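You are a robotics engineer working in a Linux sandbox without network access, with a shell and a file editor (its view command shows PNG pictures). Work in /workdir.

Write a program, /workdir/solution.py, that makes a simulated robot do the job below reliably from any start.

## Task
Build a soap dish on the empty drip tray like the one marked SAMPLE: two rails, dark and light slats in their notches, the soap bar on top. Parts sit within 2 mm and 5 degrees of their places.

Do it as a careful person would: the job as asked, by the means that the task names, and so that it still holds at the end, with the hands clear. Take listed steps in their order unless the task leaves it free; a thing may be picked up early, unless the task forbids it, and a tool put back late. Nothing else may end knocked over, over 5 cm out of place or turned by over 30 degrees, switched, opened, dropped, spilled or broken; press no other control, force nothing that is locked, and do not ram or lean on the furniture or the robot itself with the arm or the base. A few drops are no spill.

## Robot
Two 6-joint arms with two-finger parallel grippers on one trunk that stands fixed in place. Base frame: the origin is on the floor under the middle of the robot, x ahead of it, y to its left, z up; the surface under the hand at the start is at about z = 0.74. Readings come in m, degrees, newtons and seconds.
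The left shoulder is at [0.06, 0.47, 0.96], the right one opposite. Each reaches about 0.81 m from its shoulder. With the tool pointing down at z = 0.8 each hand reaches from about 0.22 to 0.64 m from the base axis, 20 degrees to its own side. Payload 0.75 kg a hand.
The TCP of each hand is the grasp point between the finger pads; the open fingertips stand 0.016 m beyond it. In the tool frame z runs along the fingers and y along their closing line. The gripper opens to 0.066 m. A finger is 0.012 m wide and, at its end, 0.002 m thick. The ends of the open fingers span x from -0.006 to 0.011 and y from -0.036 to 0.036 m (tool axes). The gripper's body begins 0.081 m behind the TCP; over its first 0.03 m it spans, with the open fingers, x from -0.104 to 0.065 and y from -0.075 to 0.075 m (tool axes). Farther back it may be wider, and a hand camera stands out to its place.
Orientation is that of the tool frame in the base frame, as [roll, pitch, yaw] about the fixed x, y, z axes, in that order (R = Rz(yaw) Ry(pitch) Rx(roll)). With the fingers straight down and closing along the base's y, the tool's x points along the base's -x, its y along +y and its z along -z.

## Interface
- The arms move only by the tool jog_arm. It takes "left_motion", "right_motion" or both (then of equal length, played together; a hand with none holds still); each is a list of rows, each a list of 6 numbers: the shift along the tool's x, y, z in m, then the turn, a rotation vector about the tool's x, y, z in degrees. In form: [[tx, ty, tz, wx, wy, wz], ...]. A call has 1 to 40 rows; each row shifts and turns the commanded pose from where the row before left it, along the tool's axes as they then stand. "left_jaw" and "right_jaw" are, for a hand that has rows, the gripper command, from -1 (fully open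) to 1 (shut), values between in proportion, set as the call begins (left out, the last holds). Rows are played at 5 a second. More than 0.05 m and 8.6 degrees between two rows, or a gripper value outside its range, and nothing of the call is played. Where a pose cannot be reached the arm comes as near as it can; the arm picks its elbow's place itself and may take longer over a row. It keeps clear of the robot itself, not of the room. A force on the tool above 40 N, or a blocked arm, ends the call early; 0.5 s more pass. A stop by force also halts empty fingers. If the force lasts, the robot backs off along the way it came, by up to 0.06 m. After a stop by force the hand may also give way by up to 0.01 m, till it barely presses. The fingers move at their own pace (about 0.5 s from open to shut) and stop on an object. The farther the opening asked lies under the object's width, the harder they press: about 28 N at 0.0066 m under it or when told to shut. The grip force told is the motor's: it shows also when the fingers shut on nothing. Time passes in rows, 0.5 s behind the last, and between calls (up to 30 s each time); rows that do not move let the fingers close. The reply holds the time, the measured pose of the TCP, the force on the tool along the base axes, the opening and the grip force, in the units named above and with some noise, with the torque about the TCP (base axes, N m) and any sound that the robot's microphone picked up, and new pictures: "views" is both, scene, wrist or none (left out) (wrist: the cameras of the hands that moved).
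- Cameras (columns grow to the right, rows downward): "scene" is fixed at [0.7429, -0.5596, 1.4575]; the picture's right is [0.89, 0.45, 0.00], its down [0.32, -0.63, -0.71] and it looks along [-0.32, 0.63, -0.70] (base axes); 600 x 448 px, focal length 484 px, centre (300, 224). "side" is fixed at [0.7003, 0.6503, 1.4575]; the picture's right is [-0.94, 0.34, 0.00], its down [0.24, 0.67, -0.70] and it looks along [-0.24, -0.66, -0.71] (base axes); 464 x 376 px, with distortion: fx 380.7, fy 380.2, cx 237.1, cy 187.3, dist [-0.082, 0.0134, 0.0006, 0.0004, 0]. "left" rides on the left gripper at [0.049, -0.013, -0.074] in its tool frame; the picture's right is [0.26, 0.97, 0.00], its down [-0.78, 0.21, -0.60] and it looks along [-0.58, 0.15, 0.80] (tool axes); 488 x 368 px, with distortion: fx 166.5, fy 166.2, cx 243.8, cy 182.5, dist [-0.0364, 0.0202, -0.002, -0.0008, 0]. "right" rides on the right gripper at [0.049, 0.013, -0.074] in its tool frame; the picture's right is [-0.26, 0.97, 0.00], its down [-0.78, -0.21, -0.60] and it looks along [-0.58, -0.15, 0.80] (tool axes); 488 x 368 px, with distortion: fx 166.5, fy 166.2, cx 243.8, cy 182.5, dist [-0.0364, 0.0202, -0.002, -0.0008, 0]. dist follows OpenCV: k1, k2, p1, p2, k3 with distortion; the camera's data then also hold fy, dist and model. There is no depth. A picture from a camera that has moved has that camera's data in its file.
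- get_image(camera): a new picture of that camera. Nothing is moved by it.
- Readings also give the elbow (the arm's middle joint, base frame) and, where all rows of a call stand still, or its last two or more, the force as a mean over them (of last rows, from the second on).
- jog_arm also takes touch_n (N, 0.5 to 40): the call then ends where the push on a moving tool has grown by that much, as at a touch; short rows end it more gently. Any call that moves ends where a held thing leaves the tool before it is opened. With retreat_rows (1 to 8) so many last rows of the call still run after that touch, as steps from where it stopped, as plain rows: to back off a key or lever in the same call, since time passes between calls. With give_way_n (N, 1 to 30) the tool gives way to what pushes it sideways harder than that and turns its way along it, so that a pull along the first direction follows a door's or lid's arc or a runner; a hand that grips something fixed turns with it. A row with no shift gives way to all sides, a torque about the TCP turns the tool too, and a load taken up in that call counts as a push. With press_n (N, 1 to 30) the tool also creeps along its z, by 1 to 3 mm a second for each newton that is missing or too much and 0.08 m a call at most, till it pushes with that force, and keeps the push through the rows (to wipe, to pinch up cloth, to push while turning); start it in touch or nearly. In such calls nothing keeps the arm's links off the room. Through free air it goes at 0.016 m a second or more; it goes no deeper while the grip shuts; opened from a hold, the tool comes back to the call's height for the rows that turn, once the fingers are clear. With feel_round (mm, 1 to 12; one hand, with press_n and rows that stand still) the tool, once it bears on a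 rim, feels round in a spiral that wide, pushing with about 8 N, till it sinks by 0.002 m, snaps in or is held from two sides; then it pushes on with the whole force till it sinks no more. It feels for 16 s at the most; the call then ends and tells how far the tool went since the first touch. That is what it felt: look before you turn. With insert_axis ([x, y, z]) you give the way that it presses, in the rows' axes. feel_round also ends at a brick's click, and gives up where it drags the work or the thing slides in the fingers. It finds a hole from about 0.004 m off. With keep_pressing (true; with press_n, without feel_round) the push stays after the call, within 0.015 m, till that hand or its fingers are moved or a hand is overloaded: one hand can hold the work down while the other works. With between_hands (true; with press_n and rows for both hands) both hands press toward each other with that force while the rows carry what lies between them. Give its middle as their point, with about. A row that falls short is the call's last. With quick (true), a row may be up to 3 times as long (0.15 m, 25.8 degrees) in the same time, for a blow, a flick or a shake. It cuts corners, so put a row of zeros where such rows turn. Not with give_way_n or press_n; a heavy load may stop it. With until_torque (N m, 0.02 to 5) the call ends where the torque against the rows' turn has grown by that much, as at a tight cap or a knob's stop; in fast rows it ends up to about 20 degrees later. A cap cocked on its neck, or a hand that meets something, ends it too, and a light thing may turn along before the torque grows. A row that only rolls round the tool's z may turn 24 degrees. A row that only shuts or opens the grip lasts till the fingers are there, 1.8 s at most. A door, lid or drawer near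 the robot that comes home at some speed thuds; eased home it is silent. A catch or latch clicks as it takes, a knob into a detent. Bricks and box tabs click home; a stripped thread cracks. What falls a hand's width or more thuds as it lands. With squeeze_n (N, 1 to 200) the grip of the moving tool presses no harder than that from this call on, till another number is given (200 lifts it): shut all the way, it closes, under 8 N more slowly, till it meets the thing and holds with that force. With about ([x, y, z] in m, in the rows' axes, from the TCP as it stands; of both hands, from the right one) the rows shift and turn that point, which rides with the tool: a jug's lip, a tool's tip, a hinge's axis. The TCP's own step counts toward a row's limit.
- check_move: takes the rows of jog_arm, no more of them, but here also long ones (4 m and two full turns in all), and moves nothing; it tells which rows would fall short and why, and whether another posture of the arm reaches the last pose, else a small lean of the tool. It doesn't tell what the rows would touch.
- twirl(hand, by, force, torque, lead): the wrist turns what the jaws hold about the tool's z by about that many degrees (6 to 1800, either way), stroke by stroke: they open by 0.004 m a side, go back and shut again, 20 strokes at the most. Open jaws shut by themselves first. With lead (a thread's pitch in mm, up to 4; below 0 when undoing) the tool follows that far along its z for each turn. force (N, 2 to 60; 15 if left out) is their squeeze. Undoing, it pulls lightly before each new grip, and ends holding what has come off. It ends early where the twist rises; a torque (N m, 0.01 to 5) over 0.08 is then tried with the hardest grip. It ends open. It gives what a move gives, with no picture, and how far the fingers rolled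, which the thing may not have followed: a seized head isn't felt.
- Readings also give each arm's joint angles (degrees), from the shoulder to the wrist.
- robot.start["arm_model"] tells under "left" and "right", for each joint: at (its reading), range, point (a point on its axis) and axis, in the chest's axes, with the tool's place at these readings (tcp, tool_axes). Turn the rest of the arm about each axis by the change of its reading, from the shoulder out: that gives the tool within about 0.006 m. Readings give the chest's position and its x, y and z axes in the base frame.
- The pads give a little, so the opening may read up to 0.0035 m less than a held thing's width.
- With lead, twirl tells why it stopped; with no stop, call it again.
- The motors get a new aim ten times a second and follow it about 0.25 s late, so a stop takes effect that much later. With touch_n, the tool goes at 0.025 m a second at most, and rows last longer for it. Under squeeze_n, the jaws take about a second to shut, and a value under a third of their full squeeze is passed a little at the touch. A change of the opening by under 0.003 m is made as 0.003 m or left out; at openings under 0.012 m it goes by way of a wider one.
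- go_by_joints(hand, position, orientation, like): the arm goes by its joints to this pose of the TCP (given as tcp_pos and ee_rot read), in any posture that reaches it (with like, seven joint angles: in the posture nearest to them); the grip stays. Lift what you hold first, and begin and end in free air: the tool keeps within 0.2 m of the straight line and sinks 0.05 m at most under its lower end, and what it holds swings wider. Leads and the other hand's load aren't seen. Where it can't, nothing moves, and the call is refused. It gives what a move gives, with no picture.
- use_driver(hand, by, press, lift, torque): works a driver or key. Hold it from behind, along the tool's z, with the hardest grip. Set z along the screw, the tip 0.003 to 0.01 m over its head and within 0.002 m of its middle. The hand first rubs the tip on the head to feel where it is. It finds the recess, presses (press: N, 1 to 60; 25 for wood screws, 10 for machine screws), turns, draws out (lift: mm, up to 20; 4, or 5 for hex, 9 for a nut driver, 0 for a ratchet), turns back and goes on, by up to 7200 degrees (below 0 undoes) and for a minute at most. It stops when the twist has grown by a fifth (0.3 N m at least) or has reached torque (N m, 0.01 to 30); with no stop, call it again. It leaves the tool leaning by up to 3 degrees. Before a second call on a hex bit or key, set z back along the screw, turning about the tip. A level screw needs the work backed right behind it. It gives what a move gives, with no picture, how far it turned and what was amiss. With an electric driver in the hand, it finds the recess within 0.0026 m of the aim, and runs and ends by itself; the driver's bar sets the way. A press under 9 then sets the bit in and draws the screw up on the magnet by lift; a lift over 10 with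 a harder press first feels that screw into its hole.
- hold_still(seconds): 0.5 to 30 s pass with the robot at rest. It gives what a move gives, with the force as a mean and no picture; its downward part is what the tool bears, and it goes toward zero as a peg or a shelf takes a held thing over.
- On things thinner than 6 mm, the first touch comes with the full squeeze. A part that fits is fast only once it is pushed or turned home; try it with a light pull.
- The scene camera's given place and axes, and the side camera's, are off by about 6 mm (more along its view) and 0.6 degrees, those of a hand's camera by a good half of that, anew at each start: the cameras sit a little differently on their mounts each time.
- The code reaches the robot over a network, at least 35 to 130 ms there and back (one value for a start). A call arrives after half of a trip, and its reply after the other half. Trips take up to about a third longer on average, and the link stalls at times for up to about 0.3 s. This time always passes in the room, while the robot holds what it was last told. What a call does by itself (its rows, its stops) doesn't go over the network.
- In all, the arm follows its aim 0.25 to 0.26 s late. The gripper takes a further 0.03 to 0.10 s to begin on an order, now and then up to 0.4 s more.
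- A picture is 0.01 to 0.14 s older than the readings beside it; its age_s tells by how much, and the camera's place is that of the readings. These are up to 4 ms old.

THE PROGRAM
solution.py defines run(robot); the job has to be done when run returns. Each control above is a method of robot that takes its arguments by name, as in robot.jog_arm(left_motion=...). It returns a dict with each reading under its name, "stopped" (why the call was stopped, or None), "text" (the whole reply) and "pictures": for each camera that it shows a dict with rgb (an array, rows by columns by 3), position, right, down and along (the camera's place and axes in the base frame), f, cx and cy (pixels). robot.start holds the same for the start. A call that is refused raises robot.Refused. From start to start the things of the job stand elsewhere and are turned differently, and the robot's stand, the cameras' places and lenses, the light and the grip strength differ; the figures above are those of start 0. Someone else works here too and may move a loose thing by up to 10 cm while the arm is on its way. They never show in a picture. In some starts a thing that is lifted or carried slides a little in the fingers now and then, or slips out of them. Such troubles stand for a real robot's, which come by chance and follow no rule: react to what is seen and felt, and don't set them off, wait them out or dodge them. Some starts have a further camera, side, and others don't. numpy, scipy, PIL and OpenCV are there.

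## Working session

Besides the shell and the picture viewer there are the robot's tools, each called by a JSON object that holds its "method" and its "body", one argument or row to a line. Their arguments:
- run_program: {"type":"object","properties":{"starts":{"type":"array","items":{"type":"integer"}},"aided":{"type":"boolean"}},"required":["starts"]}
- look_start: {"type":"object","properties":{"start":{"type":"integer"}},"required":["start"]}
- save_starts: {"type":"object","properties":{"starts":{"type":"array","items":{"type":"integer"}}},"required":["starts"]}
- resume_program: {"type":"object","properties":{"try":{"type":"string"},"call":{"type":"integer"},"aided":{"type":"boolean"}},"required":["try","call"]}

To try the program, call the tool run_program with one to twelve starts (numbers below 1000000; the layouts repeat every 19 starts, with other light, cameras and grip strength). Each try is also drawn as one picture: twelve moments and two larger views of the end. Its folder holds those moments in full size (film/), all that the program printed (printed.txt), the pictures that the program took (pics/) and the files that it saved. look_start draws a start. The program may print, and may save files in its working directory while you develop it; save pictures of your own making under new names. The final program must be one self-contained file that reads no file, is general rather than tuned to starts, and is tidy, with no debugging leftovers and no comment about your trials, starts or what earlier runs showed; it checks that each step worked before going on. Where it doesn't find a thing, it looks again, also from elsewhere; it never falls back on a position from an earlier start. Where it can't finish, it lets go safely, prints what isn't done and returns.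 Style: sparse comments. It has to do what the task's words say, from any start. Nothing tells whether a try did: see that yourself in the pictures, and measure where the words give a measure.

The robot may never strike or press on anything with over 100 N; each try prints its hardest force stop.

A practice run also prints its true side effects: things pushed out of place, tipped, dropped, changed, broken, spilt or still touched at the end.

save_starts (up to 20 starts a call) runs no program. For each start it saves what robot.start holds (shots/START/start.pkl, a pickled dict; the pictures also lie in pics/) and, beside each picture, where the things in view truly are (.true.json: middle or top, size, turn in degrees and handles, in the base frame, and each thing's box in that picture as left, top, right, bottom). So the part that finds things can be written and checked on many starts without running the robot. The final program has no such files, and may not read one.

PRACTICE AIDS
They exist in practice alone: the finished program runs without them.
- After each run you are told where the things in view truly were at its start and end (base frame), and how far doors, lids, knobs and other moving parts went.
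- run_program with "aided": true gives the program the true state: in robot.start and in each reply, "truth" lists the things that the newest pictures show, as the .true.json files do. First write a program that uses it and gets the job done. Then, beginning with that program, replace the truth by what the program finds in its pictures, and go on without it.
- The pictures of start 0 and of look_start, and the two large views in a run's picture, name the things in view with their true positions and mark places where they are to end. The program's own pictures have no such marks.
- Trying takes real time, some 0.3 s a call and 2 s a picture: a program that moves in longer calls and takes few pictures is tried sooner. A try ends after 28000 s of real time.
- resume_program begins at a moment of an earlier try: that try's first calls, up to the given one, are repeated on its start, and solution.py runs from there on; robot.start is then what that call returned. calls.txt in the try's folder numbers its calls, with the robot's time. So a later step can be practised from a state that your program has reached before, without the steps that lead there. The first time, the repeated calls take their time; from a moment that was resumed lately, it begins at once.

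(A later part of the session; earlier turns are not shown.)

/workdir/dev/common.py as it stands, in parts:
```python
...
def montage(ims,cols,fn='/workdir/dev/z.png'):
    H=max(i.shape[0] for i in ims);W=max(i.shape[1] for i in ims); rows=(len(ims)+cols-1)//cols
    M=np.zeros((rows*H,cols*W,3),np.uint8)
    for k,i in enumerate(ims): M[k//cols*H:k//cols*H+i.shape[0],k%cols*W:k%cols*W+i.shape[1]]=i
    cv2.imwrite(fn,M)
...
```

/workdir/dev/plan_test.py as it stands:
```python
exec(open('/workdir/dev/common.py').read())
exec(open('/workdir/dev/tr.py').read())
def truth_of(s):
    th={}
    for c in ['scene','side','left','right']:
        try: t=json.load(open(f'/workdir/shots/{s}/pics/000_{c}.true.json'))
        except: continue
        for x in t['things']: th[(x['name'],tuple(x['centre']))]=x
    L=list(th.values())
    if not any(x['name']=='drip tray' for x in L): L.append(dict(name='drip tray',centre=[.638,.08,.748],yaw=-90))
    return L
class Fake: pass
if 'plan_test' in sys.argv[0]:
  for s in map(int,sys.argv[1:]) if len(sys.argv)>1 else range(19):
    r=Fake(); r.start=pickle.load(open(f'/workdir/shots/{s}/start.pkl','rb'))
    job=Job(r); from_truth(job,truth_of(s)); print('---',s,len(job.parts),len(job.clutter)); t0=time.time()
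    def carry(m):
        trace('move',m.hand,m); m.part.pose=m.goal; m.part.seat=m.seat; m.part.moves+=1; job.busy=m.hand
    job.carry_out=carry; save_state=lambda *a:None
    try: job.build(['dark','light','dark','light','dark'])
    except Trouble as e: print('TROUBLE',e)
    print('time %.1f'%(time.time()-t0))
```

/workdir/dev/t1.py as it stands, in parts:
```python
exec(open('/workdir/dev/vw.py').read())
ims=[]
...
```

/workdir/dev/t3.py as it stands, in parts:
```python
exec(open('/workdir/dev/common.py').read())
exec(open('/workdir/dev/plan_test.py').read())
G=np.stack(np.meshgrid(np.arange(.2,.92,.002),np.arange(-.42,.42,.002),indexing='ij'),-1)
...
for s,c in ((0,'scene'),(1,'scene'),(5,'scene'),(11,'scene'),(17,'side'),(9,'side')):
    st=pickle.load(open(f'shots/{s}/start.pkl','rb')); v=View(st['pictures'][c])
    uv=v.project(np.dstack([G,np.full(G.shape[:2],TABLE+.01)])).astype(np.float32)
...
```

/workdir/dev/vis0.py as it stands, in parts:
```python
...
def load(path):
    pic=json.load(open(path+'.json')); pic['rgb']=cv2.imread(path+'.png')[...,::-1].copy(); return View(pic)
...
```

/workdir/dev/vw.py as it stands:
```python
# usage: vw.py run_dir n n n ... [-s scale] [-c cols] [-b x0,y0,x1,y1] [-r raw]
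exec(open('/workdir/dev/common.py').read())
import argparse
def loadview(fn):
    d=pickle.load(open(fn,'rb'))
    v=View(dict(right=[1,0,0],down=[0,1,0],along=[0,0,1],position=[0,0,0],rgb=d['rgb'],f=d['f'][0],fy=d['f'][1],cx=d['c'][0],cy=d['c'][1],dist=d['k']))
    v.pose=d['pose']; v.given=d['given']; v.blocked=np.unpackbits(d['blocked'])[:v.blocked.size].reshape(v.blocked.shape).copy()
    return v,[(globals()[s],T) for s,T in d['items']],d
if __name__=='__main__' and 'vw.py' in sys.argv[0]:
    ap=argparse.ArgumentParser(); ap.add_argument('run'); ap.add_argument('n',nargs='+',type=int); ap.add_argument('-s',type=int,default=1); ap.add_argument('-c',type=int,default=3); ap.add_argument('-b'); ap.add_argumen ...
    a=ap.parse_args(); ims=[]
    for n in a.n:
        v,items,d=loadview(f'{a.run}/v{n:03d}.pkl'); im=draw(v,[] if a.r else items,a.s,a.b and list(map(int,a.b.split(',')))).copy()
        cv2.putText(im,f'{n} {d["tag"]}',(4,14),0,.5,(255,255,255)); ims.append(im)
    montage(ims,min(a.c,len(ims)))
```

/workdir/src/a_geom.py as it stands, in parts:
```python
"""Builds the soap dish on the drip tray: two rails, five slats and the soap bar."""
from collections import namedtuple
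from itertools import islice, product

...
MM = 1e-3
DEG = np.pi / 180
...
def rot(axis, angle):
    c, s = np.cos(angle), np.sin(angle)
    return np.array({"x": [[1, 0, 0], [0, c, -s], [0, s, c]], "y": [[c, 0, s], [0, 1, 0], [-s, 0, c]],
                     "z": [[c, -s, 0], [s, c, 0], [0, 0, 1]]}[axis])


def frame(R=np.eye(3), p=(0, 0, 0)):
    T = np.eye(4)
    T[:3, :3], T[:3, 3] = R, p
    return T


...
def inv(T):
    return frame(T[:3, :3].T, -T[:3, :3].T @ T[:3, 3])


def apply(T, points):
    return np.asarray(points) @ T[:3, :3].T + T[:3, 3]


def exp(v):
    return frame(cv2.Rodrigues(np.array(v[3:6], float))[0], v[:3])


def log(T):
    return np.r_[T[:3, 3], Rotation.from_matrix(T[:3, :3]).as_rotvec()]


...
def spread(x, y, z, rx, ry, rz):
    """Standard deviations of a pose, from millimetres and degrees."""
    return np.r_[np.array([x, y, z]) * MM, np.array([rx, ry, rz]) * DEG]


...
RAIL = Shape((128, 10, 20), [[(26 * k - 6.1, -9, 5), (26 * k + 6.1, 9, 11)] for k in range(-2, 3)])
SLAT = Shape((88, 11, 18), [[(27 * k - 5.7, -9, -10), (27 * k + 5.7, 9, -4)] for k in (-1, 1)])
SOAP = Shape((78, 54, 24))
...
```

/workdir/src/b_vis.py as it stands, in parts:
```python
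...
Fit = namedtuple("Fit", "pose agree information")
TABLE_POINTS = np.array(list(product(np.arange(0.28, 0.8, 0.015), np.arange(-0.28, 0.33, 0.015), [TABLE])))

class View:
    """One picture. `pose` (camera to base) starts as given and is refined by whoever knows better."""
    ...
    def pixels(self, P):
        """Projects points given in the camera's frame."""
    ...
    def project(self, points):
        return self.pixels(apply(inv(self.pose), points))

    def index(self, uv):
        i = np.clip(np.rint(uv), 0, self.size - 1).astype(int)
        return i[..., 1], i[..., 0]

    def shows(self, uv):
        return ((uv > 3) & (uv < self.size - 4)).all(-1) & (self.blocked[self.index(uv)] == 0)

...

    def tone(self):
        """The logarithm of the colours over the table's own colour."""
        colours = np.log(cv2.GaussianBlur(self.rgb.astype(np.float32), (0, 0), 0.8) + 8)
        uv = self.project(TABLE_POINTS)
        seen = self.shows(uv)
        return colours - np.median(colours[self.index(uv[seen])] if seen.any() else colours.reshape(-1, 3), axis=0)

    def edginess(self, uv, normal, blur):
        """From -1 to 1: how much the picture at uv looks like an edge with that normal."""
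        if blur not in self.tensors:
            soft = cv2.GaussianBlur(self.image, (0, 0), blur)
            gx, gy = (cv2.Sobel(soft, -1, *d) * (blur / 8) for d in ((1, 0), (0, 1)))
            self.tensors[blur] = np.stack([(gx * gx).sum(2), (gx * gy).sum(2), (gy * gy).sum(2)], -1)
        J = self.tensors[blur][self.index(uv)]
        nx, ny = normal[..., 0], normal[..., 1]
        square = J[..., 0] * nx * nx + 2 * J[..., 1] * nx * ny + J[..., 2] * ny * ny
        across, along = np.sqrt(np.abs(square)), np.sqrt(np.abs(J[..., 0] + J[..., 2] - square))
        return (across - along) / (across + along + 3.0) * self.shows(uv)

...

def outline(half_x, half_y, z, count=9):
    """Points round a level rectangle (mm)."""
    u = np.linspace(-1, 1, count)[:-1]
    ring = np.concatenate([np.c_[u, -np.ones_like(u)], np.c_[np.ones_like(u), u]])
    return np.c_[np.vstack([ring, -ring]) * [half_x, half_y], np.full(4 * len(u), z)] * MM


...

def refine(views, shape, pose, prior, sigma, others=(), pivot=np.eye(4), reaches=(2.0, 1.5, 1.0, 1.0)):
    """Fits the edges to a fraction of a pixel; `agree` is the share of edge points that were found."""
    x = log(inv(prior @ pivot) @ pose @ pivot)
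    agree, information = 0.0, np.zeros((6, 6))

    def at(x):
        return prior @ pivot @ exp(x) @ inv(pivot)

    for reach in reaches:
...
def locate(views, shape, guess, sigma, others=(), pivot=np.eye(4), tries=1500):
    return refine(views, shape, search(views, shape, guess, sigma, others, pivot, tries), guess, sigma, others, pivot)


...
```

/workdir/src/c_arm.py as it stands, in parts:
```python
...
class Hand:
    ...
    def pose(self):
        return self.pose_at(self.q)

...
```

View /workdir/dev/z.png

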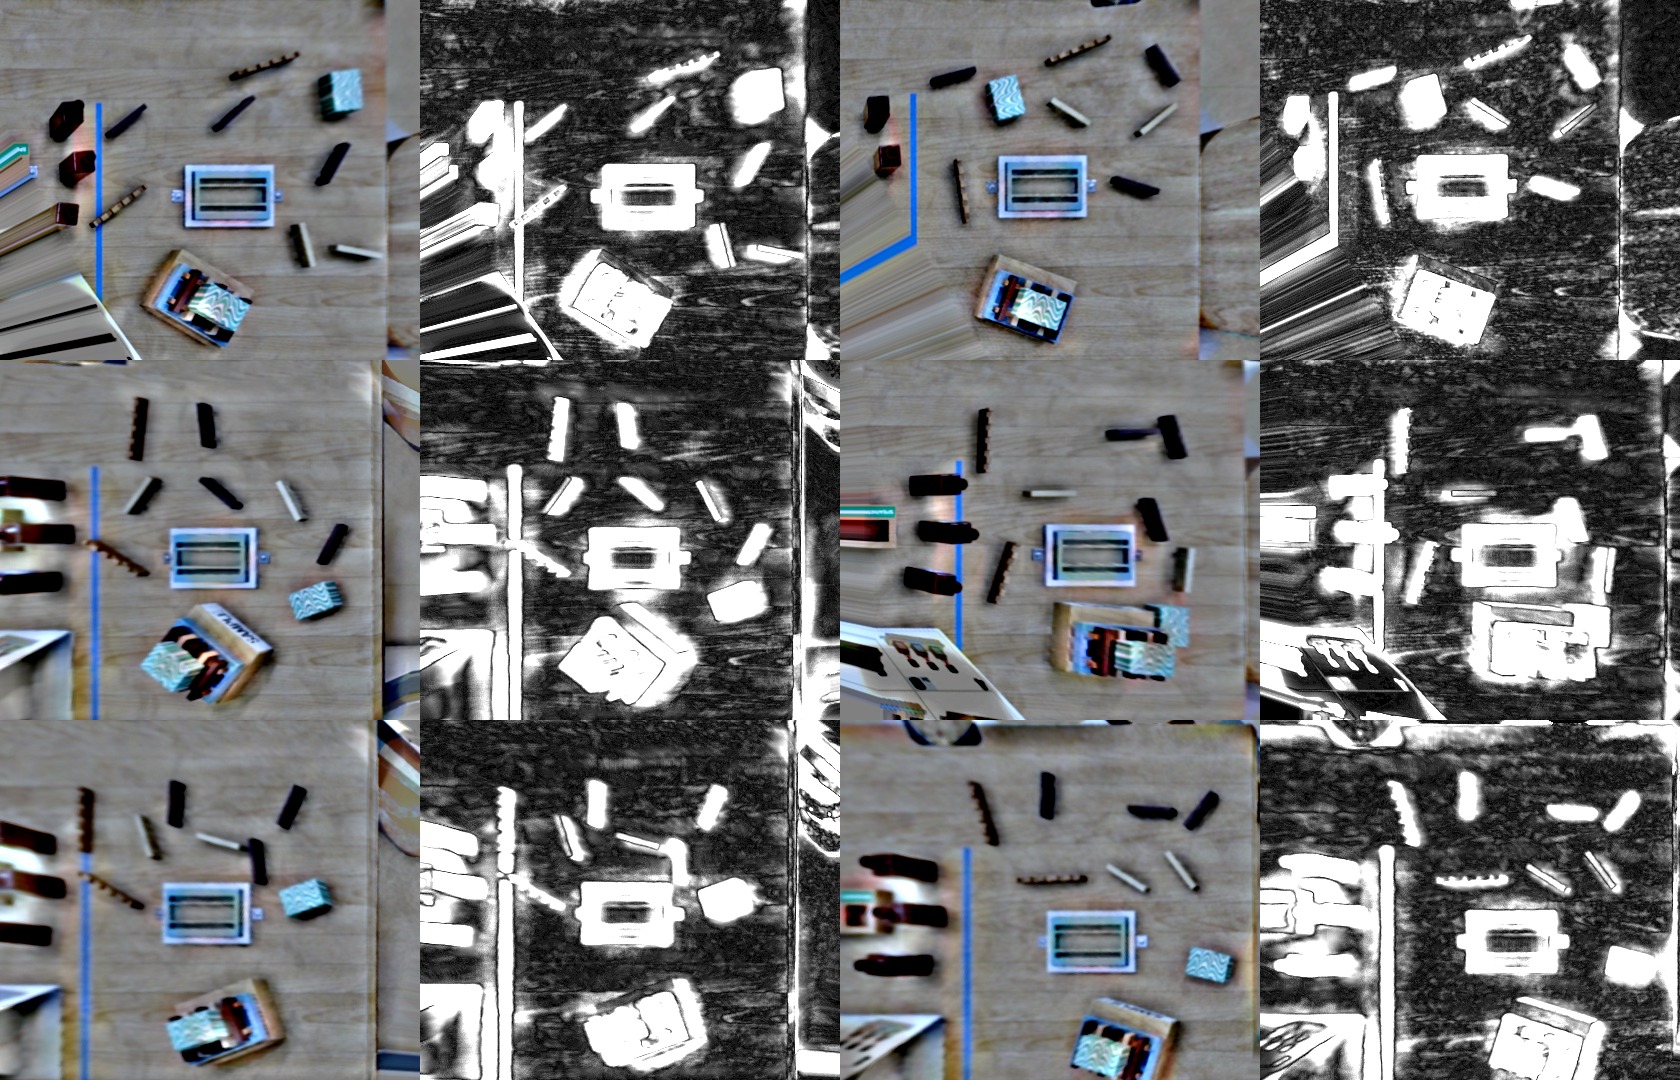

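```bash
cd /workdir && cat > dev/t4.py <<'EOF'
exec(open('/workdir/dev/common.py').read())
exec(open('/workdir/dev/plan_test.py').read())
import collections
S=collections.defaultdict(list)
def lc(t): return np.array([t.mean(),t[0]-t[1],t[1]-t[2]])
for s in range(19):
    st=pickle.load(open(f'shots/{s}/start.pkl','rb')); th=truth_of(s)
    for c in ('scene','side'):
        if c not in st['pictures']: continue
        v=View(st['pictures'][c]); tone=v.tone()
        for t in th:
            n=t['name']; T=frame(rot('z',t['yaw']*DEG),t['centre'])
            if 'bottle' in n:
                uv=v.project(apply(T,np.array([[0,0,z] for z in np.arange(-.03,.02,.005)])))
                if v.shows(uv).all(): S['bottle'].append(lc(np.median(tone[v.index(uv)],0)))
                continue
            sh=RAIL if 'rail' in n else SLAT if 'slat' in n else SOAP if 'soap bar' in n else None
            if sh is None: continue
            if not v.shows(v.project(T[None,:3,3]))[0]: continue
            f=locate([v],sh,T,spread(7,7,.1,.1,.1,1.5),tries=1500)
            if f.agree<.6: continue
            P=np.array([[x,0,sh.half[2]] for x in np.linspace(-.85,.85,15)*sh.half[0]])
            S[n].append(np.r_[lc(np.median(tone[v.index(v.project(apply(f.pose,P)))],0)),f.agree,np.linalg.norm(f.pose[:2,3]-T[:2,3])/MM])
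for k,x in S.items():
    x=np.array(x); print(k,len(x)); print('  ',np.percentile(x,[1,10,50,90,99],axis=0).T.round(2).tolist())
EOF
python dev/t4.py
```

```text
notched rail 61
   [[-0.92, -0.83, -0.16, 0.05, 0.11], [0.01, 0.04, 0.06, 0.15, 0.17], [-0.04, 0.0, 0.04, 0.2, 0.24], [0.62, 0.67, 0.82, 0.95, 1.0], [1.04, 2.59, 6.69, 13.2, 20.14]]
dark slat 105
   [[-1.23, -0.74, -0.56, -0.39, 0.02], [0.01, 0.02, 0.05, 0.08, 0.13], [-0.2, -0.16, -0.11, -0.03, 0.08], [0.6, 0.71, 0.93, 1.0, 1.0], [0.41, 1.3, 4.97, 12.75, 22.55]]
light slat 70
   [[-0.68, -0.62, 0.23, 0.34, 0.41], [-0.08, -0.06, -0.04, 0.02, 0.05], [-0.08, -0.06, -0.02, 0.09, 0.14], [0.65, 0.71, 0.86, 1.0, 1.0], [0.64, 1.42, 4.25, 12.93, 16.84]]
spearmint soap bar 38
   [[0.04, 0.15, 0.23, 0.33, 0.36], [-0.38, -0.37, -0.35, -0.32, -0.31], [-0.18, -0.17, -0.14, -0.12, -0.1], [0.65, 0.75, 0.93, 0.98, 1.0], [0.31, 1.92, 7.3, 16.49, 20.63]]
bottle 77
   [[-1.29, -1.18, -1.06, -0.85, -0.63], [0.14, 0.19, 0.29, 0.34, 0.37], [-0.04, 0.02, 0.13, 0.25, 0.35]]
```

```bash
cd /workdir && python - <<'EOF'
s=open('/workdir/src/b_vis.py').read()
a=s.index('    def tone(self)'); b=s.index('    def edginess(self')
s=s[:a]+'''    @cached_property
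    def tone(self):
        """Brightness, red over green and green over blue (as logarithms), each against the table nearby."""
        colours = np.log(cv2.GaussianBlur(self.rgb.astype(np.float32), (0, 0), 0.8) + 8)
        tone = colours @ np.array([[1 / 3, 1, 0], [1 / 3, -1, 1], [1 / 3, 0, -1]], np.float32)
        uv = self.project(TABLE_POINTS)
        seen = self.shows(uv)
        tone -= np.median(tone[self.index(uv[seen])] if seen.any() else tone.reshape(-1, 3), axis=0)
        small, ground = tone[::4, ::4], 0
        for width in ((0.3, 0.04, 0.07), (0.15, 0.03, 0.05)):
            weight = np.exp(-0.5 * (((small - ground) / width) ** 2).sum(2))[..., None]
            ground = cv2.GaussianBlur(small * weight, (0, 0), 6) / (cv2.GaussianBlur(weight, (0, 0), 6)[..., None] + 1e-3)
        return tone - cv2.resize(ground, tuple(self.size)).astype(np.float32)

    def likeness(self, colour):
        """From 0 to 1, for each pixel."""
        middle, width = COLOURS[colour]
        return np.exp(-0.5 * (np.maximum(abs(self.tone - middle) / width - 0.5, 0) ** 2).sum(2)).astype(np.float32)

    def cover(self, image, points, poses):
        """For each pose, the mean of the image over those points that are in sight."""
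        T = inv(self.pose) @ poses
        uv = self.pixels(points @ np.swapaxes(T[:, :3, :3], 1, 2) + T[:, None, :3, 3])
        seen = self.shows(uv)
        return (image[self.index(uv)] * seen).sum(1) / np.maximum(seen.sum(1), 0.6 * len(points) + 1e-6)

'''+s[b:]
s=s.replace('''TABLE_POINTS =''','''COLOURS = {"table": ((0, 0, 0), (0.11, 0.025, 0.04)), "rail": ((-0.1, 0.06, 0.04), (0.25, 0.03, 0.07)),
           "dark": ((-0.6, 0.05, -0.11), (0.2, 0.04, 0.07)), "light": ((0.27, -0.045, -0.03), (0.11, 0.025, 0.06)),
           "soap": ((0.2, -0.33, -0.14), (0.5, 0.13, 0.08)), "teal": ((-0.2, -0.4, -0.38), (0.6, 0.08, 0.1)),
           "bottle": ((-1.1, 0.29, 0.13), (0.3, 0.09, 0.2))}
TABLE_POINTS =''',1)
a=s.index('def outline('); b=s.index('def refine(')
s=s[:a]+s[b:]
open('/workdir/src/b_vis.py','w').write(s)
s=open('/workdir/src/a_geom.py').read()
s=s.replace("from itertools","from functools import cached_property\nfrom itertools")
open('/workdir/src/a_geom.py','w').write(s)
EOF
cat > dev/t5.py <<'EOF'
exec(open('/workdir/dev/vw.py').read())
exec(open('/workdir/dev/plan_test.py').read())
ims=[]; vs=[]
for s,c in ((0,'scene'),(18,'scene'),(17,'side')):
    vs.append(View(pickle.load(open(f'shots/{s}/start.pkl','rb'))['pictures'][c]))
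vs.append(loadview('runs/013_start0/v001.pkl')[0])
for v in vs:
    g=lambda *c: (np.dstack([v.likeness(k) for k in c[::-1]])*255).astype(np.uint8)
    ims+=[cv2.resize(i,(520,390),interpolation=cv2.INTER_AREA) for i in (g('bottle','soap','teal'),g('dark','light','rail'),255-g('table','table','table'))]
montage(ims,3)
T=[]
for s in range(19):
    st=pickle.load(open(f'shots/{s}/start.pkl','rb')); th=truth_of(s)
    t=[x for x in th if x['name']=='drip tray'][0]; P=frame(rot('z',t['yaw']*DEG),t['centre'])
    for c in ('scene','side'):
        v=View(st['pictures'][c]); T.append(np.median(v.tone[v.index(v.project(apply(P,np.array([[x,y,.008] for x in np.arange(-.05,.05,.01) for y in np.arange(-.03,.03,.01)]))))],0))
print(np.percentile(T,[1,10,50,90,99],axis=0).T)
EOF
python dev/t5.py
```

```text
[[-0.2 -0.1 -0.1  0.   0.6]
 [-0.4 -0.4 -0.4 -0.4 -0.2]
 [-0.4 -0.4 -0.4 -0.3 -0.3]]
```

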